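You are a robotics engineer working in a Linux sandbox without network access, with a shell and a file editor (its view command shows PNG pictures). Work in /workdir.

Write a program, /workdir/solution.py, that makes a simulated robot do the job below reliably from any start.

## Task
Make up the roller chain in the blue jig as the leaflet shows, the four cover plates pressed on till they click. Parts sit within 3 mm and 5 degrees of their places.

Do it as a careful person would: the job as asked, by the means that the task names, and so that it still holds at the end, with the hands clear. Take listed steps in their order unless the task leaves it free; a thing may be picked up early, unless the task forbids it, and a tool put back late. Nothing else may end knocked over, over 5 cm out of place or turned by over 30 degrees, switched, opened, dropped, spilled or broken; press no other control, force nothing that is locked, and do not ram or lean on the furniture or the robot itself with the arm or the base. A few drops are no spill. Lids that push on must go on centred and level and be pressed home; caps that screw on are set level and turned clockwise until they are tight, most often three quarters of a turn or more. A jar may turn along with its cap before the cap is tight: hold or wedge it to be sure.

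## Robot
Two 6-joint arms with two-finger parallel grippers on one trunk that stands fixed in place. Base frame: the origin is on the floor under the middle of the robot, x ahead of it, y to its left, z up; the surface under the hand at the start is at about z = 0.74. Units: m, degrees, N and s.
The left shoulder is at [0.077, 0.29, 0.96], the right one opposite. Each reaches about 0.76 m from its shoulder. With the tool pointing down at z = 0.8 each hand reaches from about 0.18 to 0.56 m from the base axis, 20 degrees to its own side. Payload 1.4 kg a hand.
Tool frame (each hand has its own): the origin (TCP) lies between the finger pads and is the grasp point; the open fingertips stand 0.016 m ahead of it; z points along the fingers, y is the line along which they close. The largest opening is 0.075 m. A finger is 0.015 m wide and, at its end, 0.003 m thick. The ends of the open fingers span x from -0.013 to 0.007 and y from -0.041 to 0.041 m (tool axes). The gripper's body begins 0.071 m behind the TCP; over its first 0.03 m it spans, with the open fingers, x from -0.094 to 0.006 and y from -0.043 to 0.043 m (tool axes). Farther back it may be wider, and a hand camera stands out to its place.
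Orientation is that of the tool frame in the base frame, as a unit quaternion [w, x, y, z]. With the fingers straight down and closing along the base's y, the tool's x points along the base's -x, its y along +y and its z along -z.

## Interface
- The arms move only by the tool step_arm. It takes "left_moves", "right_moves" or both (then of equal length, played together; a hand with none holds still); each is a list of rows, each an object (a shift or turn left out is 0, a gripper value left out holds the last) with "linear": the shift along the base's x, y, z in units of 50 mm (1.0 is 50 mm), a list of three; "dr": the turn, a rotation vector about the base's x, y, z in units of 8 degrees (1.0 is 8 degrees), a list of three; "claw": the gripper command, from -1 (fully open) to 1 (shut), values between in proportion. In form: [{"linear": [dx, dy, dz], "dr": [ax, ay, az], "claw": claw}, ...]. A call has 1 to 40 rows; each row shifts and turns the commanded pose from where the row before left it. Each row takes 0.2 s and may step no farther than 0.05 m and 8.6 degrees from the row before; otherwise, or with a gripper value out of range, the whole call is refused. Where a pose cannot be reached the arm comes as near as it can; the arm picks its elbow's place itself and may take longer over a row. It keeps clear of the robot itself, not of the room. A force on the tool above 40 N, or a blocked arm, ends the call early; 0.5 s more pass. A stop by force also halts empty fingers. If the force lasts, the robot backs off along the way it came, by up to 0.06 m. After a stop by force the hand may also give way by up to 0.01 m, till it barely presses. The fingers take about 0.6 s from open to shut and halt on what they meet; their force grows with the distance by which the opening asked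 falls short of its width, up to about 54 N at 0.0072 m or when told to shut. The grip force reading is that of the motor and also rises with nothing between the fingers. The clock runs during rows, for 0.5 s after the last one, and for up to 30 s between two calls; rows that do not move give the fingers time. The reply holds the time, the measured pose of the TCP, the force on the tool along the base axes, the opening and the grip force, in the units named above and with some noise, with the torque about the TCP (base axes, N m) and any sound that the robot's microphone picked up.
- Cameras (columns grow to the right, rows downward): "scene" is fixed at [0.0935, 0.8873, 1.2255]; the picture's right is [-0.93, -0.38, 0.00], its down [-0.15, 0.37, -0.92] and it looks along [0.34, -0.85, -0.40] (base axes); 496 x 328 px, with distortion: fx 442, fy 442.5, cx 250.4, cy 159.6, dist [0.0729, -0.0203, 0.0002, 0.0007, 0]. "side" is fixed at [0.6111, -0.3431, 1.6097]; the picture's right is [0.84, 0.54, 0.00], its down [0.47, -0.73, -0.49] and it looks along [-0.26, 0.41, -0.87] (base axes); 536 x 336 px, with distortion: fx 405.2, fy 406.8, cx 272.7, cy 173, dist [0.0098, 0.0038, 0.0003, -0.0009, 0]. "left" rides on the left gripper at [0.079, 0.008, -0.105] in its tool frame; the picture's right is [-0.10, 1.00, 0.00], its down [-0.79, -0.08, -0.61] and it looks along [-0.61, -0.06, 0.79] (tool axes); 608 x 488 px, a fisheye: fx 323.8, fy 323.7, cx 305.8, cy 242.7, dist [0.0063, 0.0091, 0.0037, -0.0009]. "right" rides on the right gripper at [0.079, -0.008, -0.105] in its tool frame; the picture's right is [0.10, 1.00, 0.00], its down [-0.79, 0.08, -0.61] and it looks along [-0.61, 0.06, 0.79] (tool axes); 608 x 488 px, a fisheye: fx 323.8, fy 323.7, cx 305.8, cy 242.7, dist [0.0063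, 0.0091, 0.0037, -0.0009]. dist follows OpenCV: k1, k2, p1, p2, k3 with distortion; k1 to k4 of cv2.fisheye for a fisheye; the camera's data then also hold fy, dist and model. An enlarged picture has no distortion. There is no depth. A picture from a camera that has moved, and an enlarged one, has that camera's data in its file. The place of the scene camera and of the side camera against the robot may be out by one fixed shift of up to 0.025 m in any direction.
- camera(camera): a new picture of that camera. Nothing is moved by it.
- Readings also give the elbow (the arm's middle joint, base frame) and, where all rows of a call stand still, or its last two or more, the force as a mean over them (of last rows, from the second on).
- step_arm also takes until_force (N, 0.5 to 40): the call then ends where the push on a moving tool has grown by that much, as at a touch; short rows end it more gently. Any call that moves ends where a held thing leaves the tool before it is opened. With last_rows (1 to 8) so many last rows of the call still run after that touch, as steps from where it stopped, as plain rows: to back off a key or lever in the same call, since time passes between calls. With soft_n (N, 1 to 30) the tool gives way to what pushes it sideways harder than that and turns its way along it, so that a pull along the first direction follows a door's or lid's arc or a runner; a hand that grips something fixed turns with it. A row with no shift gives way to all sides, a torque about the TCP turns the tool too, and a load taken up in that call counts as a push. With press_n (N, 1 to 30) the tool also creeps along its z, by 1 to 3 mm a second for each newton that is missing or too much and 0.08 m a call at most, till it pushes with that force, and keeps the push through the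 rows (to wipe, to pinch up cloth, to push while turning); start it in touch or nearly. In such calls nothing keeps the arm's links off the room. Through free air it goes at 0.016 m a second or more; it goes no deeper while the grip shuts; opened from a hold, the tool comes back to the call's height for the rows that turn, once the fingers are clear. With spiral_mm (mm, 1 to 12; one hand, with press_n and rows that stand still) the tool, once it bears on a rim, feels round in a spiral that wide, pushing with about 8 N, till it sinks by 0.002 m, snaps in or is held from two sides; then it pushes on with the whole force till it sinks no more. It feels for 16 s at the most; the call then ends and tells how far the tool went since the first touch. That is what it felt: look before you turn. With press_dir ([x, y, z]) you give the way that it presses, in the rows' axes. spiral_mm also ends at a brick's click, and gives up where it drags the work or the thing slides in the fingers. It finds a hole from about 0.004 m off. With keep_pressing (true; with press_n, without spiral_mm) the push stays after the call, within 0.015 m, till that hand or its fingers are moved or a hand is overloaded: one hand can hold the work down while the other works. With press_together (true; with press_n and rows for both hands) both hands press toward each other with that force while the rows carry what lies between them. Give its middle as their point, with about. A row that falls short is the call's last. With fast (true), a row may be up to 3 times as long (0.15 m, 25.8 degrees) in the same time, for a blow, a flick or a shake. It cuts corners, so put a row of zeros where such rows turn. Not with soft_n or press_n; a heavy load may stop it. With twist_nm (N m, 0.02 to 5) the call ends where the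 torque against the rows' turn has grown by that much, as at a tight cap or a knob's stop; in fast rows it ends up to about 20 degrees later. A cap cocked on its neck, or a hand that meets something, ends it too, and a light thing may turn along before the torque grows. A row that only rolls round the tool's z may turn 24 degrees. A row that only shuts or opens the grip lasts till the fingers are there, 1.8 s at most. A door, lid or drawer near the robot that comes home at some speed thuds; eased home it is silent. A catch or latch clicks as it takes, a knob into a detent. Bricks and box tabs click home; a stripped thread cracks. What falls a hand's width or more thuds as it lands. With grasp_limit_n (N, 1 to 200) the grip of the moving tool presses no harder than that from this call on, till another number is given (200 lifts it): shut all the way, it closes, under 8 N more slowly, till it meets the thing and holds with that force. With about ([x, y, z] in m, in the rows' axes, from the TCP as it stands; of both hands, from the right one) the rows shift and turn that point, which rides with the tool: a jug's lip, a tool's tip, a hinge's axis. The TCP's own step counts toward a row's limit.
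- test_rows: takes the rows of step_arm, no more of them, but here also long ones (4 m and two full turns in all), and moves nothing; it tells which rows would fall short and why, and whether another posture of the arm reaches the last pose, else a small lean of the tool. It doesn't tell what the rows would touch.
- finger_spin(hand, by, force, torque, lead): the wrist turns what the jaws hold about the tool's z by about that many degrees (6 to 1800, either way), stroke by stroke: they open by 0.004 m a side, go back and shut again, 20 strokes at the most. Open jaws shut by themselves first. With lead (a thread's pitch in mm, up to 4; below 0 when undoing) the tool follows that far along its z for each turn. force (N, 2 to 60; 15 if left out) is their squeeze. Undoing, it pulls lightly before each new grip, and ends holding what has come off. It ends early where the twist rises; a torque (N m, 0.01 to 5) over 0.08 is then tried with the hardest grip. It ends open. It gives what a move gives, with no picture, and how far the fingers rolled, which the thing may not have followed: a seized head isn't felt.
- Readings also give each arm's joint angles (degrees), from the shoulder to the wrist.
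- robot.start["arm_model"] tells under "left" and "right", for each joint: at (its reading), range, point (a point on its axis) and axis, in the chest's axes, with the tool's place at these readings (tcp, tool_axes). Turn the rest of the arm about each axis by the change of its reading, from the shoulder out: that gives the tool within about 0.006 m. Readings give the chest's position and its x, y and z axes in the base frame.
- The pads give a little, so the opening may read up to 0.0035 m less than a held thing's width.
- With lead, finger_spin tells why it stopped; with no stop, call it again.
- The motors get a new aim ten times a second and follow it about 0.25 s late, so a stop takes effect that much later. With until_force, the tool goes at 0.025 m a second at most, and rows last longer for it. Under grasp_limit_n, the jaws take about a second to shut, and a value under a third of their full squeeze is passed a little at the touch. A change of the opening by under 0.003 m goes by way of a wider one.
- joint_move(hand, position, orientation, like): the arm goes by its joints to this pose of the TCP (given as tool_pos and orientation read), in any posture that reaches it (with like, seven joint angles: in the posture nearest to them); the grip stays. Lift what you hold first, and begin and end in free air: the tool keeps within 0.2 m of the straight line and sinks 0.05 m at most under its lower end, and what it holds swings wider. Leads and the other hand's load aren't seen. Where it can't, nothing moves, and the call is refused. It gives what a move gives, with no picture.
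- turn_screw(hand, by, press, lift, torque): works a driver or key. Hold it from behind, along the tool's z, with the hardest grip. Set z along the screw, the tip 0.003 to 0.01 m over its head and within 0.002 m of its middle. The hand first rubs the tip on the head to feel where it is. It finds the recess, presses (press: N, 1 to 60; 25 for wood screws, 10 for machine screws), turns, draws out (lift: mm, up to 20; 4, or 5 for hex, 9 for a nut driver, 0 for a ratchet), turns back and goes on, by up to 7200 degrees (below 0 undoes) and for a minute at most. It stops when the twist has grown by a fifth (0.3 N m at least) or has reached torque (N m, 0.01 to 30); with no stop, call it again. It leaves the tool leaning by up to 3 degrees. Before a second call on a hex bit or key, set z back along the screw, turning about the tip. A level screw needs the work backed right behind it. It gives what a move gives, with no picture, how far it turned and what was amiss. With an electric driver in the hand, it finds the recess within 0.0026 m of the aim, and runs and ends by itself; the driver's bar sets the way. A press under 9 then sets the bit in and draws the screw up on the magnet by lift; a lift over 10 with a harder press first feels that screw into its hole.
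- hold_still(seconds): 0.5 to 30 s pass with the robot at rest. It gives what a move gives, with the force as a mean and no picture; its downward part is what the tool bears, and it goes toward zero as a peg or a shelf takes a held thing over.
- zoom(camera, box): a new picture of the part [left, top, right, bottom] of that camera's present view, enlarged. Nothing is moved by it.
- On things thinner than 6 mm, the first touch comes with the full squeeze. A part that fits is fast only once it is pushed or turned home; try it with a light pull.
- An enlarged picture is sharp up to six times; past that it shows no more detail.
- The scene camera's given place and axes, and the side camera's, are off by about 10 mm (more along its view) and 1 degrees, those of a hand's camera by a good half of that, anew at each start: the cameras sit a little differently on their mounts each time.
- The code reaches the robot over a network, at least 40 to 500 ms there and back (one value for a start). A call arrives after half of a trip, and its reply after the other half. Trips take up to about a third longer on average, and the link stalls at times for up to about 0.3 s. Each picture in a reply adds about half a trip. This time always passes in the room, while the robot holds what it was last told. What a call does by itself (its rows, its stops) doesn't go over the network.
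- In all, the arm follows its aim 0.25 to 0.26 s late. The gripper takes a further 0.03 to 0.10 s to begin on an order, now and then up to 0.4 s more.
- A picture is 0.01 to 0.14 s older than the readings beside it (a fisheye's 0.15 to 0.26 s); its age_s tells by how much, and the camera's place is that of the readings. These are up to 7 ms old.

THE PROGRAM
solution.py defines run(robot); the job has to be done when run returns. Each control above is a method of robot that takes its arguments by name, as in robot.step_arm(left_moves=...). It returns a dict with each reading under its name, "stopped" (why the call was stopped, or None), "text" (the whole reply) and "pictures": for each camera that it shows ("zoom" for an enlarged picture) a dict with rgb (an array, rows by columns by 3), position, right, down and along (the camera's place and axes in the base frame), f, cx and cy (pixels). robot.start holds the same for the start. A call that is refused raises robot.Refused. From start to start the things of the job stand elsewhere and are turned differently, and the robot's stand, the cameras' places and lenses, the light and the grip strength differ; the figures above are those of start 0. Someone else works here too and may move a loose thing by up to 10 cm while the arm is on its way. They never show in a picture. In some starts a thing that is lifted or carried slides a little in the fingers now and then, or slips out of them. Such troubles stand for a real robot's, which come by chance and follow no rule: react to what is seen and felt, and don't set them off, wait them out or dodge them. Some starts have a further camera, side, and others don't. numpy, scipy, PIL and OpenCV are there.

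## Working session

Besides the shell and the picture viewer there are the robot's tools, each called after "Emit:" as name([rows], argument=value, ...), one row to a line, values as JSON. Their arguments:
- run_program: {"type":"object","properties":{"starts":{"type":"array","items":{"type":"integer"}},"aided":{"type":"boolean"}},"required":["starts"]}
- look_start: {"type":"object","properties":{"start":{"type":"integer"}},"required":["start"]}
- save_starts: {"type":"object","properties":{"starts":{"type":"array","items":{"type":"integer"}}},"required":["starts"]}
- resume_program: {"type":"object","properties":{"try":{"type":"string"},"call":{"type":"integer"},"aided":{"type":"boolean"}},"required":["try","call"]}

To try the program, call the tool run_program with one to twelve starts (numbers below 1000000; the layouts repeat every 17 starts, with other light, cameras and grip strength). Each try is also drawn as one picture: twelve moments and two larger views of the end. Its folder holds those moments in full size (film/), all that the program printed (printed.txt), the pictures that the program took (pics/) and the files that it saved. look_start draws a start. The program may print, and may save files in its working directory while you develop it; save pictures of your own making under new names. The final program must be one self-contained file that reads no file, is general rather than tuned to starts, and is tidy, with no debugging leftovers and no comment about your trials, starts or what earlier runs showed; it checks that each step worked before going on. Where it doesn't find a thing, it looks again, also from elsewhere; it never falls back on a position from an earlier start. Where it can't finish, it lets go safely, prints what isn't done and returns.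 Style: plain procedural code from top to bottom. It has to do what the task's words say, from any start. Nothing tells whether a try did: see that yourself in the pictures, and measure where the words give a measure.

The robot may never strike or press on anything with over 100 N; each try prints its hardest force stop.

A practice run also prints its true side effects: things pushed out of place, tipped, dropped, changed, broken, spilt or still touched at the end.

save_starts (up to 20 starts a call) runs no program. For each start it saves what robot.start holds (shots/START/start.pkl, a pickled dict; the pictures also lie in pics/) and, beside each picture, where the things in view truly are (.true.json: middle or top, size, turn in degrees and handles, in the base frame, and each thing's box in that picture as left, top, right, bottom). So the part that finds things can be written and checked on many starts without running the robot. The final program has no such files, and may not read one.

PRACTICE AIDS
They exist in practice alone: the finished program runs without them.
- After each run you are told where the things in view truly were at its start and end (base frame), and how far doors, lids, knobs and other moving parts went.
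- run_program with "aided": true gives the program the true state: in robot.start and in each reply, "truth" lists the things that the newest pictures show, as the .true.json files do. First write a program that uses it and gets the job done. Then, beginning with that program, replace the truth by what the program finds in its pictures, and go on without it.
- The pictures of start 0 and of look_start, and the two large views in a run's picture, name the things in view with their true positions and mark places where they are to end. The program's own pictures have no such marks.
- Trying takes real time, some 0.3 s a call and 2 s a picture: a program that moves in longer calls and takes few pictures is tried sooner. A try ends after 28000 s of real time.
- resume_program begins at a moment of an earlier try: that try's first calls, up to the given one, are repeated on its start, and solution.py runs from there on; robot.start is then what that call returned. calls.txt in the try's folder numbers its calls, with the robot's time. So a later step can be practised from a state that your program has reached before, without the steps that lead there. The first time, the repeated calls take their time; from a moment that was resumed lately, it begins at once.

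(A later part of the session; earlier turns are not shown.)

```bash
cd /workdir && ls && cat build.sh && wc -l src/* && cat dev/drop.py && cat dev/sm.py
```

```text
build.sh
dev
pics
runs
shots
solution.py
src
start0
#!/bin/sh
cd /workdir; cat src/[a-z]_*.py $@ > solution.py; python3 -c "import ast;ast.parse(open('solution.py').read())"; python3 -m pyflakes solution.py 2>/dev/null | head
  103 src/a_geometry.py
  178 src/b_shapes.py
  133 src/c_camera.py
  127 src/d_calibration.py
  220 src/e_finding.py
  256 src/f_planning.py
  209 src/g_moving.py
  196 src/h_handling.py
  109 src/i_job.py
 1531 total

# ---- practice drops: opens the fingers somewhere on a carry
_D=dict(rng=None,armed=False,left=3)
_send=send
def send(robot, hand, steps, opening=None):
    if _D['rng'] is None: _D['rng']=np.random.default_rng(int(abs(hand['reading'][:3,3]).sum()*1000)%99991)
    if _D['armed'] and holding(hand) and len(steps)>8:
        _D['armed']=False; r=_D['rng']; n=len(steps)
        if _D['left'] and r.random()<.3:
            _D['left']-=1
            k=int(n*r.uniform(.6,1.)) if r.random()<.7 else int(n*r.uniform(.25,.6))
            claws=[1.]*k+[1-2*min(OPEN,hand['width']+7)/OPEN]*3
            st=list(steps[:k+1])+[STILL]*2
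            rows=[{'linear': (s[:3] / 50).tolist(), 'dr': (s[3:] / 8).tolist(),'claw':c} for s,c in zip(st,claws)]
            for first in range(0,len(rows),40): reply=robot.step_arm(**{hand['name']+'_moves':rows[first:first+40]})
            hand['reading']=tool_reading(reply,hand['name']); _log('DROP',hand['held']['kind'],_p(tool(hand)@hand['hold']))
            _send(robot,hand,[STILL]*2,OPEN)
            reply=_send(robot,hand,[STILL]*1,OPEN); hand['width']=0.
            return dict(reply,stopped='dropped')
    return _send(robot,hand,steps,opening)
_take2=take
def take(*a):
    r=_take2(*a); _D['armed']=r; return r
import sys,re,glob
for d in sorted(sum([glob.glob('/workdir/runs/%s*'%a) for a in sys.argv[1:]],[])):
    try: L=open(d+'/log.txt').read().split('\n')
    except Exception: print(d,'no log'); continue
    out=[];pecks=0
    for l in L:
        n=l[:4].strip(); t=l[12:].strip()
        if m:=re.match(r'take (\w)\w+ (\w).*tilt (-?\d+) width (\d+)',t): out.append(' %s%s%s%s'%(m[2],m[1].upper(),m[3],'' if m[4] in('42','58') else 'x')); pecks=0
        elif t.startswith('<take False'): out.append('[TAKE-FAIL@%s]'%n)
        elif t.startswith('<move touch'): pecks+=1
        elif t.startswith('<put_in'): out.append(':%d'%pecks if 'True' in t else '[PUT-FAIL%d@%s]'%(pecks,n))
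        elif t.startswith('<put_down'): out.append('>dn' if 'True' in t else '[DOWN-FAIL@%s]'%n)
        elif t.startswith('survey'): out.append(' S')
        elif t.startswith('erect'): out.append(' E@'+n)
        elif t.startswith('<press'): out.append(' P'+('+' if 'True' in t else '-'))
        elif t.startswith('<check_seated'):
            if 'False' in t: out.append('[UNSEATED@%s]'%n)
            elif out[-1][:2]==' P': out.append(t.split()[4].split('|')[0])
        elif t.startswith('!!'):
            if 'left the tool' in t: out.append('[SLIP@%s]'%n)
            elif 'stopped' in t: out.append('[STOP@%s]'%n)
            if 'thud' in t: out.append('[thud@%s]'%n)
    try: pr=' | '.join(x for x in open(d+'/printed.txt').read().strip().split('\n') if 'slipped' not in x)[-200:]
    except Exception: pr=''
    print(d.split('/')[-1],''.join(out),'||',pr)
```

```bash
cd /workdir && cat src/a_geometry.py src/b_shapes.py src/c_camera.py
```

```text
"""Makes up the roller chain in the blue jig. Lengths are in mm, angles in degrees, poses are 4x4 matrices."""
import re
from functools import cache
from itertools import product

import cv2
import numpy as np
from numpy.linalg import inv, norm
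from scipy.optimize import linear_sum_assignment
from scipy.spatial.transform import Rotation

HANDS = ('left', 'right')
UP = np.array([0., 0., 1.])


# ---------------------------------------------------------------- poses

def rot(turn):
    return cv2.Rodrigues(np.radians(np.array(turn, float)))[0]


def turn_of(R):
    return np.degrees(Rotation.from_matrix(R[:3, :3]).as_rotvec())


def pose(R, p):
    T = np.eye(4)
    T[:3, :3], T[:3, 3] = R, p
    return T


def at(x, y, z, yaw=0):
    return pose(rot([0, 0, yaw]), [x, y, z])


def apply(T, points):
    return np.asarray(points) @ T[:3, :3].T + T[:3, 3]


def unit(v):
    return v / (norm(v, axis=-1, keepdims=True) + 1e-12)


def yaw_of(T):
    return np.degrees(np.arctan2(-T[0, 1], T[1, 1]))


def tilt_of(T):
    return np.degrees(np.arctan2(-T[2, 0], -T[2, 2]))


def nudged(T, step, pivot=None):
    """T shifted by step[:3] and turned by step[3:] about the pivot (its own origin if none is given)."""
    pivot = T[:3, 3] if pivot is None else pivot
    R = rot(step[3:])
    return pose(R, pivot + step[:3] - R @ pivot) @ T


def gap(A, B):
    """The step that takes pose A to pose B."""
    return np.r_[B[:3, 3] - A[:3, 3], turn_of(B[:3, :3] @ A[:3, :3].T)]


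def raised(T, height):
    return at(0, 0, height) @ T


def hand_pose(p, yaw, tilt):
    """Yaw 0 has the camera toward the robot; tilt leans the fingers away from the camera's side."""
    return pose(rot([0, 0, yaw]) @ rot([0, 180 - tilt, 0]), p)


# ---------------------------------------------------------------- the arms

SHOULDER = {'left': np.array([60., 300., 960.]), 'right': np.array([60., -300., 960.])}
UPPER_ARM, FOREARM = 264., 252.3


def arm(hand, T):
    """For a tool pose: the joint angles, a point on each joint's axis, the axes, and the arm's stretch."""
    x, z = T[:3, 0], T[:3, 2]
    wrist = T[:3, 3] - 166.5 * z - 43.4 * x
    out = unit((wrist - SHOULDER[hand]) * [1, 1, 0])
    across = np.array([-out[1], out[0], 0])
    link = unit(z - (z @ across) * across)
    shoulder, knuckle = SHOULDER[hand] + 20 * out, wrist - 74 * link
    span = knuckle - shoulder
    stretch = norm(span)
    bend = np.arccos(np.clip((stretch ** 2 - UPPER_ARM ** 2 - FOREARM ** 2) / (2 * UPPER_ARM * FOREARM), -1, 1))
    lean = np.arctan2(span @ out, span[2]) - np.arctan2(FOREARM * np.sin(bend), UPPER_ARM + FOREARM * np.cos(bend))
    elbow = shoulder + UPPER_ARM * (np.sin(lean) * out + np.cos(lean) * UP)
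    bend += np.radians(13.8)
    normal = np.cross(across, link)
    joints = np.degrees([np.arctan2(out[1], out[0]), lean, bend,
                         np.arctan2(link @ out, link[2]) % (2 * np.pi) - lean - bend,
                         np.arcsin(z @ across), np.arctan2(np.cross(normal, x) @ z, normal @ x)])
    points = np.array([SHOULDER[hand], shoulder, elbow, knuckle, wrist, wrist])
    return joints, points, np.array([UP, across, across, across, -normal, z]), stretch


def tool_reading(reply, hand):
    w, x, y, z = reply[hand + '_orientation']
    return pose(Rotation.from_quat([x, y, z, w]).as_matrix(), 1000 * np.array(reply[hand + '_tool_pos']))


# ---------------------------------------------------------------- shapes
# A thing's frame has its origin under its middle and y along its length; the jig's frame is the world's.
# An edge model has one row for each point on an edge: the point, and the edge's direction there.

PIN, ROLLER, PLATE = 'pin link', 'roller link', 'cover plate'
HEIGHT = {PIN: 39.5, ROLLER: 28.8, PLATE: 4.}
LYING_ROLL = {PIN: 102.3, ROLLER: 90.}
POCKETS = (-96., -32., 32., 96.)
PLACES = {PIN: POCKETS, ROLLER: (-128., -64., 0., 64., 128.), PLATE: POCKETS}
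POCKET_FLOOR, JIG_TOP, REST_TOP = 6.1, 10., 15.
SEAT = {PIN: POCKET_FLOOR, ROLLER: 10., PLATE: 38.9}
LET_GO = {PIN: 0., ROLLER: 13., PLATE: 5.}
LEAFLET_FOOT, LEAFLET_LEAN = 126., .4
TABLE_AREA = (-290, 250, -400, 470)


def loop(xy, z):
    along = unit(np.roll(xy, -1, 0) - np.roll(xy, 1, 0))
    return np.c_[xy, np.full(len(xy), z), along, np.zeros(len(xy))]


def ring(y, z, radius, count=20):
    angles = (np.arange(count) + .5) * 2 * np.pi / count
    return loop(np.c_[radius * np.cos(angles), y + radius * np.sin(angles)], z)


def line(a, b, count):
    a, b = np.array(a, float), np.array(b, float)
    return np.c_[a + (np.arange(count)[:, None] + .5) / count * (b - a), np.tile(unit(b - a), (count, 1))]


def polygon(corners, z, counts):
    return np.vstack([line([*a, z], [*b, z], counts[i % len(counts)])
                      for i, (a, b) in enumerate(zip(corners, corners[1:] + corners[:1]))])


def rectangle(x0, x1, y0, y1, z, counts):
    return polygon([(x0, y0), (x1, y0), (x1, y1), (x0, y1)], z, counts)


def octagon(y, half_x, half_y, cut, z):
    half = [(half_x, half_y - cut), (half_x - cut, half_y), (cut - half_x, half_y), (-half_x, half_y - cut)]
    return polygon([(s * a, y + s * b) for s in (1, -1) for a, b in half], z, [3, 4, 3, 6])


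@cache
def figure_eight(z, lobe=12.92, waist=9.12):
    """The outline that all side plates of the chain share."""
    fillet = (16 ** 2 + waist ** 2 - lobe ** 2) / (2 * (lobe - waist))
    joint = np.arctan2(16, waist + fillet)
    u = (np.arange(4) + .5) / 4 * joint
    v = (np.arange(11) + .5) / 11 * (np.pi / 2 + joint) - joint
    quarter = np.r_[np.c_[waist + fillet * (1 - np.cos(u)), fillet * np.sin(u)],
                    np.c_[lobe * np.cos(v), 16 + lobe * np.sin(v)]]
    half = np.r_[quarter, quarter[::-1] * [-1, 1]]
    return loop(np.r_[half, -half], z)


def faces(outline, eye):
    """Which points of an anticlockwise outline have their outer wall turned to the eye."""
    return ((eye[:2] - outline[:, :2]) * np.c_[outline[:, 4], -outline[:, 3]]).sum(1) > 0


def flanks(y, radius, z0, z1, eye, count):
    """The two lines that bound an upright cylinder as seen from the eye."""
    toward, spread = np.arctan2(eye[1] - y, eye[0]), np.arccos(min(1, radius / np.hypot(eye[1] - y, eye[0])))
    feet = [(radius * np.cos(a), y + radius * np.sin(a)) for a in (toward - spread, toward + spread)]
    return [line([*foot, z0], [*foot, z1], count) for foot in feet]


def cylinders(kind, T=np.eye(4)):
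    """A part's bulk as upright cylinders: x, y, radius, bottom, top. They are wider where the part leans."""
    def plate(z0, z1):
        return [(s * y, r, z0, z1) for s in (1, -1) for y, r in ((16, 13), (8, 10.2), (3, 9.2))]
    top = HEIGHT[kind]
    rows = plate(0, 4.7 if kind == ROLLER else 3.8)
    if kind == PIN:
        rows += [(y, 5.15, 3, top - .5) for y in (-16, 16)]
    if kind == ROLLER:
        rows += plate(24.1, 28.7) + [(y, 9.5, 4, 25) for y in (-16, 16)]
    y, radius, z0, z1 = np.array(rows, float).T
    middle = apply(T, np.c_[0 * y, y, (z0 + z1) / 2])
    lean, half = np.hypot(*T[:2, 2]), (z1 - z0) / 2
    rise = half * abs(T[2, 2]) + radius * lean
    return np.c_[middle[:, :2], radius + half * lean, middle[:, 2] - rise, middle[:, 2] + rise]


def bulk_of(things, but=None):
    return np.vstack([np.zeros((0, 5))] + [cylinders(thing['kind'], thing['pose']) for thing in things if thing is not but])


@cache
def hull(kind):
    """Points that span a part."""
    top = [ring(y, HEIGHT[PIN], 5) for y in (-16, 16)] if kind == PIN else [figure_eight(HEIGHT[kind])]
    return np.vstack([figure_eight(0), figure_eight(3.8), *top])[:, :3]


def rested(kind, R, x, y, floor=0.):
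    """The pose of a part that is turned by R, has its middle over (x, y) and touches a floor."""
    middle = R @ [0, 0, HEIGHT[kind] / 2]
    return pose(R, [x - middle[0], y - middle[1], floor - (hull(kind) @ R[2]).min()])


def right_way_up(kind, T):
    """Roller links and plates are the same on both sides: of their two poses, the one that has z upward."""
    return T if kind == PIN or T[2, 2] > 0 else T @ pose(rot([0, 180, 0]), [0, 0, HEIGHT[kind]])


def lean_of(kind, T):
    return np.degrees(np.arccos(min(1, T[2, 2] if kind == PIN else abs(T[2, 2]))))


def middle_of(thing):
    return apply(thing['pose'], [0, 0, HEIGHT[thing['kind']] / 2])


def hidden(points, eye, solids, shrink=.45):
    """Which points have one of the cylinders between them and the eye."""
    start, way = points[:, None], (eye - points)[:, None]
    low, high = np.sort([(level - start[..., 2]) / (way[..., 2] + 1e-9)
                         for level in (solids[:, 3] + shrink, solids[:, 4] - shrink)], 0)
    low = np.maximum(low, 0)
    offset = solids[:, :2] - start[..., :2]
    nearest = np.clip((offset * way[..., :2]).sum(-1) / ((way[..., :2] ** 2).sum(-1) + 1e-9), low, high)
    return ((low < high) & (norm(offset - nearest[..., None] * way[..., :2], axis=-1) < solids[:, 2] - shrink)).any(1)


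def part_edges(kind, eye):
    """The edges that a part shows to an eye (given in the part's frame); rounded edges lie a little inside."""
    def side_plate(bottom, top):
        near = faces(figure_eight(0), eye)
        return [figure_eight(bottom)[near | (eye[2] < bottom)], figure_eight(top)[near | (eye[2] > top)]]

    edges = side_plate(.2, 4.7) + side_plate(24.1, 28.65) if kind == ROLLER else side_plate(.2, 3.73)
    for y in (-16, 16):
        if kind == PIN:
            edges += flanks(y, 5.15, 6, 36, eye, 12) + [ring(y, 39.5, 3.88, 14), ring(y, 3.8, 5.15, 12)]
        if kind == ROLLER:
            edges += flanks(y, 9.5, 5.5, 23.5, eye, 7) + [ring(y, 28.65, 6.55), ring(y, .2, 6.55)]
        if kind == PLATE:
            edges += [ring(y, 3.73 if eye[2] > 2 else .2, 6.1)]
    edges = np.vstack(edges)
    return edges[~hidden(edges[:, :3], eye, cylinders(kind))]


def jig_outline(eye):
    outline = rectangle(-29.9, 29.9, -179.2, 179.2, JIG_TOP, [16, 70])
    outline[faces(outline, eye), 2] = 0
    return outline


def jig_edges(eye):
    """The jig's outline, its screws, and of each pocket the near rim and the foot of the far wall."""
    edges = [jig_outline(eye), ring(-169.25, 11.1, 4.2, 10), ring(169.25, 11.1, 4.2, 10)]
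    for y in POCKETS:
        rim, floor = octagon(y, 14.1, 30.35, 6.2, JIG_TOP), octagon(y, 13.9, 29.85, 6.05, POCKET_FLOOR)
        edges.append(np.where(faces(rim, eye)[:, None], rim, floor))
    return np.vstack(edges)


def finger_edges(width):
    """The outline of both fingers' ends as the hand's camera sees it, in the tool's frame."""
    outline = np.array([(-47.3, 1.5, -35), (-28.6, .6, -10), (-16.8, 0, 3), (-5.9, 0, 16), (5, 0, 16), (5, 2.2, 16),
                        (7, 2.3, 10), (7.3, 3.6, 3), (7.3, 4.9, -6), (9.1, 8.6, -22), (10.5, 18, -45)]) + [0, width / 2 + 1, 0]
    return np.vstack([line(a * side, b * side, count) for side in ([1, 1, 1], [1, -1, 1])
                      for a, b, count in zip(outline, outline[1:], (6, 6, 8, 6, 3, 5, 5, 5, 6, 6))])


def finger_bulk(width):
    """For each finger, points on its edges, in the tool's frame."""
    levels = np.array([(16, -6, 5, 2.5), (10, -11, 7, 3), (3, -17, 7, 4), (-8, -27, 7.5, 5.5), (-22, -38, 9, 9), (-40, -55, 10, 17),
                       (-56, -94, 11, 23)])
    finger = np.array([(x, width / 2 + y, z) for z, back, front, thick in levels
                       for x in np.linspace(back, front, 5) for y in (0, thick)])
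    return finger, finger * [1, -1, 1]


# ---------------------------------------------------------------- pictures

def given_camera_pose(picture):
    return pose(np.array([picture['right'], picture['down'], picture['along']]).T, 1000 * picture['position'])


def pixels(picture, points):
    """Where points, given in the camera's axes, appear in a fisheye picture or an enlarged one."""
    x, y, z = np.moveaxis(points, -1, 0)
    if picture.get('model') == 'fisheye':
        r = np.hypot(x, y) + 1e-9
        angle = np.arctan2(r, z)
        scale = angle * np.polyval([*picture['dist'][::-1], 1], angle * angle) / r
    else:
        scale = 1 / np.maximum(z, 1e-3)
    return np.stack([picture['f'] * x * scale + picture['cx'],
                     picture.get('fy', picture['f']) * y * scale + picture['cy']], -1)


def sample(image, uv):
    """The image's values at these pixel places; zero outside it."""
    flat = uv.reshape(-1, 2).astype(np.float32)
    padded = np.resize(flat, (len(flat) // 512 + 1, 512, 2))
    values = cv2.remap(image, padded, None, cv2.INTER_LINEAR)
    return values.reshape(-1, *image.shape[2:])[:len(flat)].reshape(*uv.shape[:-1], *image.shape[2:])


def prepared(picture, camera):
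    """The picture with its camera's pose in the world and the images that the searches work on."""
    smooth = cv2.GaussianBlur(picture['rgb'].astype(np.float32), (0, 0), .7)
    white = np.percentile(smooth[::4, ::4].reshape(-1, 3), 80, axis=0)
    red, green, blue = np.moveaxis(smooth / white, -1, 0)
    brass = 200 * np.clip(((green - blue) / (red + .03) - .27) / .16, 0, 1).astype(np.float32)
    return dict(picture, pose=camera, smooth=smooth, white=white, brass=brass, clear=np.ones(brass.shape, np.uint8))


def mask(picture, in_camera):
    """Strikes what these points span from the picture's clear part."""
    outline = cv2.convexHull(pixels(picture, in_camera[in_camera[:, 2] > 10]).round().astype(np.int32))
    cv2.fillConvexPoly(picture['clear'], outline, 0)


def mask_gripper(picture, mount, width):
    body = np.array([(x, y, -56) for x in (-94, -40, 11) for y in np.linspace(-62, 62, 9)] + [(0, -62, -100), (0, 62, -100)])
    for bulk in (*finger_bulk(width), body):
        mask(picture, apply(inv(mount), bulk))
    if picture.get('model') == 'fisheye':
        v, u = np.indices(picture['clear'].shape)
        picture['clear'][np.hypot(u - picture['cx'], v - picture['cy']) > 1.08 * picture['f']] = 0
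    picture['clear'] = cv2.erode(picture['clear'], np.ones((5, 5), np.uint8), borderValue=0)


def project(picture, T, edges):
    """Pixel places of the edges of a thing at pose T, and the normals of the edges in the picture."""
    C = inv(picture['pose']) @ T
    points = apply(C, edges[..., :3])
    uv = pixels(picture, points)
    along = unit(pixels(picture, points + .1 * edges[..., 3:] @ C[:3, :3].T) - uv)
    return uv, along[..., ::-1] * [-1, 1]


def eye_in(picture, T):
    return apply(inv(T), picture['pose'][:3, 3])


def visible(picture, T, edges, solids):
    points = apply(T, edges[:, :3])
    in_camera = apply(inv(picture['pose']), points)
    seen = (sample(picture['clear'], pixels(picture, in_camera)) > 0) & (in_camera[:, 2] > 10)
    if len(solids):
        seen[seen] = ~hidden(points[seen], picture['pose'][:3, 3], solids)
    return edges[seen]


def edge_peaks(image, uv, normals, reach):
    """The steps in the image along each normal: how far off they lie, and their strength from 0 to 1."""
    steps = np.arange(-reach - 2, reach + 3)
    lines = uv[:, None] + steps[:, None] * normals[:, None]
    along = (normals[:, ::-1] * [1, -1])[:, None]
    values = np.mean([sample(image, lines + k * along) for k in (-1.2, 0, 1.2)], 0).reshape(len(uv), len(steps), -1)
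    slope = norm(values[:, 2:] - values[:, :-2], axis=-1) / 2
    before, here, after = slope[:, :-2], slope[:, 1:-1], slope[:, 2:]
    peak = (here >= before) & (here > after)
    offsets = steps[2:-2] + np.where(peak, .5 * (before - after) / np.minimum(before - 2 * here + after, -1e-9), 0)
    contrast = here / (norm(values[:, 2:-2], axis=-1) + 50)
    return offsets, peak * contrast ** 2 / (contrast ** 2 + .03 ** 2)


def fit(picture, T, edges_at, spread, widths, pivot=None, image='smooth', step=np.zeros(6)):
    """Moves a thing from pose T till its edges lie on the picture's.

    edges_at(pose) gives the visible edges; spread is the covariance of the step (see nudged) that is expected, and
    widths are the distances in pixels over which edges attract in each round. Gives the pose, the step to it, that
    step's covariance and the share of the edges that were found."""
    prior, start = inv(spread), T
    pivot = T[:3, 3] if pivot is None else pivot
    for width in widths:
        T = nudged(start, step, pivot)
        edges = edges_at(T)
        if len(edges) < 20:
            return dict(pose=start, step=np.zeros(6), spread=spread, score=0., count=0)
        uv, normals = project(picture, T, edges)
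        offsets, strength = edge_peaks(picture[image], uv, normals, int(3 * width) + 2)
        slopes = np.stack([((project(picture, nudged(start, step + d, pivot), edges)[0] - uv) * normals).sum(1) / .01
                           for d in .01 * np.eye(6)], 1)
        change = np.zeros(6)
        for _ in range(5):
            match = strength * np.exp(-.5 * ((offsets - (slopes @ change)[:, None]) / width) ** 2)
            total = match.sum(1)
            weighted = slopes.T * (total / (total + .15) / (2 * width) ** 2)
            information = weighted @ slopes + prior
            change = np.linalg.solve(information, weighted @ ((match * offsets).sum(1) / (total + 1e-9)) - prior @ step)
        step = step + change
    return dict(pose=nudged(start, step, pivot), step=step, spread=inv(information), score=match.max(1).mean(),
                count=len(edges))


def sigmas(*values):
    return np.diag(np.square(values, dtype=float))


def share_seen(picture, thing, things):
    """The share of a thing's edges that neither the gripper nor another thing hides."""
    edges = part_edges(thing['kind'], eye_in(picture, thing['pose']))
    return len(visible(picture, thing['pose'], edges, bulk_of(things, but=thing))) / len(edges)


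def fit_part(picture, kind, T, spread, widths, solids=np.zeros((0, 5)), image='smooth'):
    def edges_at(P):
        return visible(picture, P, part_edges(kind, eye_in(picture, P)), solids)
    return fit(picture, T, edges_at, spread, widths, apply(T, [0, 0, HEIGHT[kind] / 2]), image)
```

```bash
cd /workdir && cat src/d_calibration.py src/e_finding.py
```

```text
# ---------------------------------------------------------------- where the hands truly are
# The readings are some degrees off. Each hand keeps an estimate of its errors (six joint offsets, four sags under
# the arm's weight, the place of its base against the jig, the seat of its tool), which each sight of the jig improves.

ERROR_SIZES = np.r_[[2.] * 6, [1.] * 4, 20, 20, 8, .5, .5, 4, [1.5] * 3, [.6] * 3]
UNEXPLAINED = sigmas(1.5, 1.5, 1.5, .3, .3, .3)
DRIFT = sigmas(*np.r_[[.03] * 10, .6, .6, .6, [0] * 9])
TABLE_IN_BASE = 740.


def new_hand(name, start):
    reading, picture = tool_reading(start, name), start['pictures'][name]
    mount = inv(reading) @ given_camera_pose(picture)
    return dict(name=name, reading=reading, width=1000 * start[name + '_gripper_width'],
                given_mount=mount, mount=mount, lens=picture, origin=at(0, 0, -TABLE_IN_BASE),
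                slack=np.zeros(6), found_jig=False, held=None, clicked=False, bearing=0.,
                errors=np.zeros(len(ERROR_SIZES)), spread=sigmas(*ERROR_SIZES))


def true_tool(hand, reading, errors=None):
    """The tool's pose in the world when the arm gives this reading."""
    errors = hand['errors'] if errors is None else errors
    _, points, axes, _ = arm(hand['name'], reading)
    centres = np.array([points[1:3].mean(0), points[2:4].mean(0), points[4], apply(reading, [-30, 0, -80])])
    angles = errors[:6].copy()
    for i, usual in zip((1, 2, 3, 4), (1000, 500, 150, 70)):
        lever = [1.5, 1., .8, .8][i - 1:] @ (centres[i - 1:] - points[i])
        angles[i] += errors[5 + i] * (lever[0] * axes[i, 1] - lever[1] * axes[i, 0]) / usual
    T = reading @ nudged(np.eye(4), errors[16:])
    for i in reversed(range(6)):
        T = nudged(T, np.r_[0, 0, 0, angles[i] * axes[i]], points[i])
    return nudged(hand['origin'] @ T, errors[10:16], np.zeros(3))


def reading_for(hand, T, rounds=4):
    """The reading at which the tool is truly at T."""
    reading = inv(hand['origin']) @ T
    for _ in range(rounds):
        reading = reading @ inv(true_tool(hand, reading)) @ T
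    return reading


def hand_picture(hand, raw):
    """A picture of the hand's camera, placed in the world."""
    reading = given_camera_pose(raw) @ inv(hand['given_mount'])
    picture = prepared(dict(raw, reading=reading), true_tool(hand, reading) @ hand['mount'])
    mask_gripper(picture, hand['mount'], hand['width'])
    return picture


def fit_mount(hand, raw):
    """Finds the fingers in a picture, and so the camera's true place on the hand."""
    picture, edges = prepared(raw, hand['given_mount']), finger_edges(hand['width'])
    picture['dark'] = np.minimum(picture['smooth'], 130)
    tries = [fit(picture, np.eye(4), lambda T: edges, sigmas(5, 5, 5, .5, .5, .5), (5, 3, 2, 1.5, 1, 1), image='dark',
                 step=np.r_[hand['given_mount'][:3, :2] @ [across, down], 0, 0, 0])
             for across in (-5, 0, 5) for down in (-5, 0, 5)]
    best = max(tries, key=lambda result: result['score'])
    if best['score'] > .5:
        hand['mount'] = inv(best['pose']) @ hand['given_mount']
    return best


def blueness(picture):
    red, green, blue = np.moveaxis(picture['smooth'], -1, 0)
    return 200 * np.clip(((blue - red) / (blue + red + 20) - .12) / .2, 0, 1) * (blue > 1.1 * green)


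def place_jig_roughly(hand, picture):
    """Sets the hand's world on the blue bar that the picture shows; False if it shows none."""
    x, y = np.meshgrid(np.arange(-900, 900, 3.), np.arange(-900, 900, 3.))
    in_camera = apply(inv(picture['pose']), np.stack([x, y, 0 * x + 7], -1))
    blue = (sample(blueness(picture), pixels(picture, in_camera)) > 100) & (in_camera[..., 2] > 10)
    count, labels = cv2.connectedComponents(cv2.morphologyEx(blue.astype(np.uint8), cv2.MORPH_CLOSE, np.ones((5, 5))))
    for label in range(1, count):
        middle, size, angle = cv2.minAreaRect(np.c_[x[labels == label], y[labels == label]].astype(np.float32))
        if 300 < max(size) < 440 and 40 < min(size) < 100:
            yaw = (angle + (90 if size[0] > size[1] else 0) + 90) % 180 - 90
            hand['origin'] = inv(at(*middle, 0, yaw)) @ hand['origin']
            return True
    return False


def sight_jig(hand, picture, things):
    """Fits the jig, with the parts that lie in it, and improves the hand's errors by it.

    Gives the jig's pose as this picture shows it (the picture's own pose is improved too), or None."""
    def camera(errors):
        return true_tool(hand, picture['reading'], errors) @ hand['mount']

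    def outline_at(T):
        return visible(picture, T, jig_outline(eye_in(picture, T)), solids)

    def edges_at(T):
        seen = dict(picture, pose=inv(T) @ picture['pose'])
        edges = [jig_edges(seen['pose'][:3, 3])]
        for thing in (thing for thing in things if thing['placed']):
            own = part_edges(thing['kind'], eye_in(seen, thing['pose']))
            own = np.c_[apply(thing['pose'], own[:, :3]), own[:, 3:] @ thing['pose'][:3, :3].T]
            edges.append(own[own[:, 2] > JIG_TOP])
        return visible(seen, np.eye(4), np.vstack(edges), solids)

    solids, picture['blue'] = bulk_of(things), blueness(picture)
    hand['spread'] = hand['spread'] + DRIFT
    for _ in range(3):
        picture['pose'] = camera(hand['errors'])
        pivot = apply(picture['pose'], [0, 0, 130])
        lever = at(*pivot)
        slopes = np.stack([gap(lever, camera(hand['errors'] + d) @ inv(picture['pose']) @ lever) / .01
                           for d in .01 * np.eye(len(ERROR_SIZES))], 1)
        expected = slopes @ hand['spread'] @ slopes.T + UNEXPLAINED
        rough = fit(picture, np.eye(4), outline_at, expected, (12, 8, 5, 3), pivot, 'blue')
        starts = [rough['step']] + [np.r_[depth * picture['pose'][:3, 2], 0, 0, 0] for depth in range(-12, 9, 4)]
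        fine = max((fit(picture, np.eye(4), edges_at, expected, (3, 2, 1.5, 1, 1, 1), pivot, step=step) for step in starts),
                   key=lambda result: result['score'])
        if fine['score'] < .4 or fine['count'] < 80:
            return None
        gain = hand['spread'] @ slopes.T @ inv(expected)
        hand['errors'] = hand['errors'] - gain @ fine['step']
        if norm(fine['step'] * [1, 1, 1, 4, 4, 4]) < 8:
            break
    hand['spread'] = hand['spread'] + gain @ (fine['spread'] - expected) @ gain.T
    in_camera = inv(picture['pose']) @ fine['pose']
    picture['pose'] = camera(hand['errors'])
    return picture['pose'] @ in_camera


# ---------------------------------------------------------------- finding parts

def edge_field(picture, image, blur):
    """For each pixel, its edge strength times the cosine and sine of twice the edge's direction."""
    gx, gy = [np.atleast_3d(cv2.Sobel(picture[image], cv2.CV_32F, *order, scale=1 / 8)) for order in ((1, 0), (0, 1))]
    floor = (.035 * (norm(picture['smooth'], axis=-1) + 50)) ** 2
    field = np.stack([(gx * gx - gy * gy).sum(-1), 2 * (gx * gy).sum(-1)], -1)
    field *= (picture['clear'] / ((gx * gx + gy * gy).sum(-1) + floor))[..., None]
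    return cv2.GaussianBlur(field.astype(np.float32), (0, 0), blur)


def lobe_edges(kind):
    """What one end of a part shows, whichever way the part is turned, to an eye on the side of +x."""
    top = HEIGHT[kind]
    foot = ring(0, 1.5, 13, 14)
    foot = foot[foot[:, 0] > -5]
    if kind == PIN:
        return np.vstack([foot, ring(0, top - .5, 4.5, 6), *flanks(0, 5, 8, top - 2, np.array([1e3, 0]), 5)])
    if kind == ROLLER:
        return np.vstack([foot[foot[:, 0] > 3], ring(0, top, 13, 12), ring(0, top, 6, 8)])
    return np.vstack([ring(0, top / 2, 13, 12), ring(0, top, 5.5, 10)])


def plausible(picture, kind, T):
    """Whether a loose part could stand there, clear of the jig and the leaflet, and has its kind's colour."""
    x, y = abs(T[:2, 3])
    if (x < 40 and y < 188) or (T[0, 3] > LEAFLET_FOOT - 8 and y < 200) or norm(eye_in(picture, T)) > 490:
        return False
    face = figure_eight(HEIGHT[kind] if kind != PIN else 3.5)[:, :3] * [.75, .9, 1]
    face = visible(picture, T, face, cylinders(kind, T))
    if not len(face):
        return False
    uv = pixels(picture, apply(inv(picture['pose']) @ T, face))
    if kind == PLATE:
        return sample(picture['brass'], uv).mean() > 150 and norm(eye_in(picture, T)) < 400
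    red, green, blue = np.median(sample(picture['smooth'], uv), 0) / picture['white']
    return blue > .65 * red and (green > .3 if kind == PIN else green < .7)


def candidates(picture, kind, z, area, cell, most):
    """The likeliest poses of upright parts of a kind at height z in an area (x0, x1, y0, y1): two ends a pitch apart."""
    x, y = np.meshgrid(np.arange(area[0], area[1], cell), np.arange(area[2], area[3], cell))
    places, eye = np.stack([x, y, 0 * x + z], -1), picture['pose'][:3, 3]
    in_camera = apply(inv(picture['pose']), places + [0, 0, HEIGHT[kind] / 2])
    seen = (sample(picture['clear'], pixels(picture, in_camera)) > 0) & (in_camera[..., 2] > 10)
    if not seen.any():
        return []
    blur = max(.6, .5 * cell * picture['f'] / np.median(norm(in_camera[seen], axis=1)))
    field = edge_field(picture, 'brass' if kind == PLATE else 'smooth', blur)
    toward = unit((eye - places[seen]) * [1, 1, 0])
    axes = np.stack([toward, np.cross(UP, toward), 0 * toward + UP], 1)
    model, ends = lobe_edges(kind), np.zeros(x.shape, np.float32)
    for edge in model:
        uv, n = project(picture, np.eye(4), np.c_[places[seen] + edge[:3] @ axes, edge[3:] @ axes])
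        ends[seen] += (sample(field, uv) * np.c_[n[:, 0] ** 2 - n[:, 1] ** 2, 2 * n[:, 0] * n[:, 1]]).sum(1) / len(model)
    peaks = np.argwhere((ends == cv2.dilate(ends, np.ones((5, 5), np.uint8))) & (ends > .15))[:, ::-1]
    yaws = np.arange(0, 360, 3.)
    reach = 32 / cell * np.c_[-np.sin(np.radians(yaws)), np.cos(np.radians(yaws))]
    found = []
    for peak in peaks:
        other = sample(ends, peak + reach)
        i = other.argmax()
        middle = np.array([area[0], area[2]]) + cell * (peak + reach[i] / 2)
        found.append((min(ends[peak[1], peak[0]], 1.5 * other[i]) + other[i], at(*middle, z, yaws[i])))
    best = []
    for score, T in sorted(found, key=lambda item: -item[0]):
        if score > .3 and len(best) < most and all(norm(gap(T, B)[:3]) > 6 for B in best) and plausible(picture, kind, T):
            best.append(T)
    return best


def find_parts(picture):
    """The loose upright parts that a whole picture shows, the clearest first."""
    found = []
    for kind, z in ((PIN, 0), (ROLLER, 0), (PLATE, REST_TOP), (PLATE, 0)):
        for T in candidates(picture, kind, z, TABLE_AREA, 2., 8):
            result = fit_part(picture, kind, T, sigmas(3, 3, 2, .5, .5, 8), (2, 1.5, 1, 1, .8, .8))
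            if result['score'] > .52 and result['count'] > 60 and plausible(picture, kind, result['pose']):
                found.append(dict(kind=kind, pose=result['pose'], placed=False, score=result['score'],
                                  distance=norm(eye_in(picture, T))))
    parts = []
    for part in sorted(found, key=lambda part: -part['score']):
        if not any(overlap(picture, part, other) for other in parts):
            parts.append(part)
    return parts


def fallen_turns(kind):
    """The ways in which a part can lie on a flat floor."""
    rolls = {PIN: (0, LYING_ROLL[PIN], -LYING_ROLL[PIN]), ROLLER: (0, LYING_ROLL[ROLLER]), PLATE: (0,)}[kind]
    return [rot([0, 0, yaw]) @ rot([0, roll, 0]) for roll in rolls for yaw in range(0, 180, 12)]


def scan(picture, kind, turns, tiles, things, most):
    """The likeliest poses of a part with one of these turns, its middle within 15 mm of a tile (x, y, floor)."""
    def place(points):
        return pixels(picture, apply(inv(picture['pose']), points))

    free = dict(picture, clear=picture['clear'].copy())
    for thing in (thing for thing in things if kind != PLATE or thing['kind'] == PLATE):
        mask(free, apply(inv(picture['pose']) @ thing['pose'], hull(thing['kind']) * 1.06))
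    field = edge_field(free, 'brass' if kind == PLATE else 'smooth', picture['f'] / 200)
    grid = np.array([(x, y, 0) for x in np.arange(-14, 15, 2.8) for y in np.arange(-14, 15, 2.8)])
    found = []
    for tile in tiles:
        middle = np.add(tile, [0, 0, 10])
        if norm(sample(field, place(middle + 1.6 * grid)), axis=1).mean() < .04:
            continue
        shifts = place(middle + grid) - place(middle)
        for R in turns:
            T = rested(kind, R, *tile)
            uv, n = project(picture, T, part_edges(kind, eye_in(picture, T))[::2])
            scores = (sample(field, uv + shifts[:, None]) * np.c_[n[:, 0] ** 2 - n[:, 1] ** 2, 2 * n.prod(1)]).sum(2).mean(1)
            found.append((scores.max(), at(*grid[scores.argmax()]) @ T))
    return [T for _, T in sorted(found, key=lambda item: -item[0])[:most]]


def find_fallen(picture, kind, things, turns, tiles):
    """Parts of a kind, in any pose, that aren't among the things; the clearest first."""
    solids, widths, parts = bulk_of(things), np.multiply(picture['f'] / 324, (3, 2, 2, 1.5, 1, 1, .8, .8)), []
    fits = [fit_part(picture, kind, T, sigmas(4, 4, 4, 12, 12, 12), widths, solids)
            for T in scan(picture, kind, turns, tiles, things, 40)]
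    for result in sorted(fits, key=lambda result: -result['score']):
        part = dict(kind=kind, pose=right_way_up(kind, result['pose']), placed=False, score=result['score'], distance=0.)
        if (result['count'] > .5 * len(part_edges(kind, eye_in(picture, part['pose'])))
                and not any(overlap(picture, part, other) for other in parts) and not sunk(part, things)
                and all(norm(middle_of(part) - middle_of(thing)) > 14 for thing in things if thing['kind'] == kind)):
            parts.append(part)
    return parts


def sunk(part, things):
    """Whether a part would lie inside the table, the jig or a roller link."""
    points, solids = apply(part['pose'], hull(part['kind'])), bulk_of([thing for thing in things if thing['kind'] == ROLLER])
    x, y, z = points.T
    inside = np.minimum(solids[:, 2] - norm(points[:, None, :2] - solids[:, :2], axis=-1), solids[:, 4] - z[:, None])
    return (np.where((abs(x) < 26) & (abs(y) < 175), POCKET_FLOOR, -3) - z).max() > 4 or inside.max(initial=0) > 5


def tiles_round(point, radius):
    """Tiles that cover the table, the jig and the chain's top round a point, up to the leaflet's foot."""
    return [(x, y, floor) for x in range(-255, TABLE_AREA[1], 30) for y in range(*TABLE_AREA[2:], 30)
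            if np.hypot(x - point[0], y - point[1]) < radius and (x < LEAFLET_FOOT + 10 or abs(y) > 120)
            for floor in ((JIG_TOP, 40.) if abs(x) < 30 and abs(y) < 180 else (0.,))]


def overlap(picture, one, other):
    """Whether two parts fill nearly the same place, or lie on nearly the same line of sight."""
    a, b = [middle_of(part) - picture['pose'][:3, 3] for part in (one, other)]
    return norm(a - b) < 26 or norm(np.cross(a, unit(b))) < 14


def update_map(picture, things):
    """Brings the list of things up to date with a whole picture."""
    found = find_parts(picture)
    for thing in [thing for thing in things if not thing['placed']]:
        same = [part for part in found if part['kind'] == thing['kind'] and apart(part, thing) < 22 and not astray(thing)]
        if same:
            found = [part for part in found if part is not same[0]]
            if same[0]['distance'] < max(thing['distance'] + 40, 320):
                thing.update(same[0], pose=same_way(same[0]['pose'], thing['pose']))
        elif norm(eye_in(picture, thing['pose'])) < 350:
            result = fit_part(picture, thing['kind'], thing['pose'], sigmas(4, 4, 2, 1, 1, 4), (4, 3, 2, 1.5, 1, 1),
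                              bulk_of(things, but=thing))
            if result['score'] > .52 and result['count'] > 60:
                thing.update(pose=result['pose'], score=result['score'], distance=norm(eye_in(picture, thing['pose'])))
            elif result['score'] < .4 and result['count'] > 90:
                forget(things, thing)
    things += [part for part in found if all(apart(part, thing) > 26 for thing in things)]


def seat_of(kind, y, things):
    """Where a part belongs in the jig; one that goes on pins follows where these truly stand."""
    ends = np.array([[0, y - 16], [0, y + 16]], float)
    pins = [apply(thing['pose'], [0, end, HEIGHT[PIN]])[:2] for thing in things
            if thing['placed'] and thing['kind'] == PIN and kind != PIN for end in (-16, 16)]
    shifts = [[pin - end for pin in pins if norm(pin - end) < 6] for end in ends]
    along = np.mean([shift[0][1] for shift in shifts if shift] or [0])
    a, b = [end + [shift[0][0] if shift else 0, along] for end, shift in zip(ends, shifts)]
    return at(*(a + b) / 2, SEAT[kind], np.degrees(np.arctan2(a[0] - b[0], b[1] - a[1])))


def nearest_seat(thing, things):
    y = min(PLACES[thing['kind']], key=lambda y: abs(y - thing['pose'][1, 3]))
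    return same_way(seat_of(thing['kind'], y, things), thing['pose'])


def seated(thing, things):
    """Whether a part lies in one of its kind's places in the jig; a plate may still stand a little high."""
    off = gap(nearest_seat(thing, things), thing['pose'])
    return norm(off[:2]) < 2.5 and abs(off[2]) < (5.5 if thing['kind'] == PLATE else 1.8) and abs(off[3:]).max() < 4.5


def on_jig(thing):
    x, y, _ = abs(middle_of(thing))
    return x < 38 and y < 185


def astray(thing):
    """Whether a loose part has fallen over or lies on the jig."""
    return not thing['placed'] and (lean_of(thing['kind'], thing['pose']) > 7 or on_jig(thing))


def same_way(T, other):
    """Of a part's pose and that pose turned end for end, the one nearer to the other."""
    return T if T[:3, 1] @ other[:3, 1] > 0 else T @ at(0, 0, 0, 180)


def apart(one, other):
    return norm((middle_of(one) - middle_of(other))[:2])


def listed(thing, things):
    return any(other is thing for other in things)


def forget(things, thing):
    things[:] = [other for other in things if other is not thing]
```

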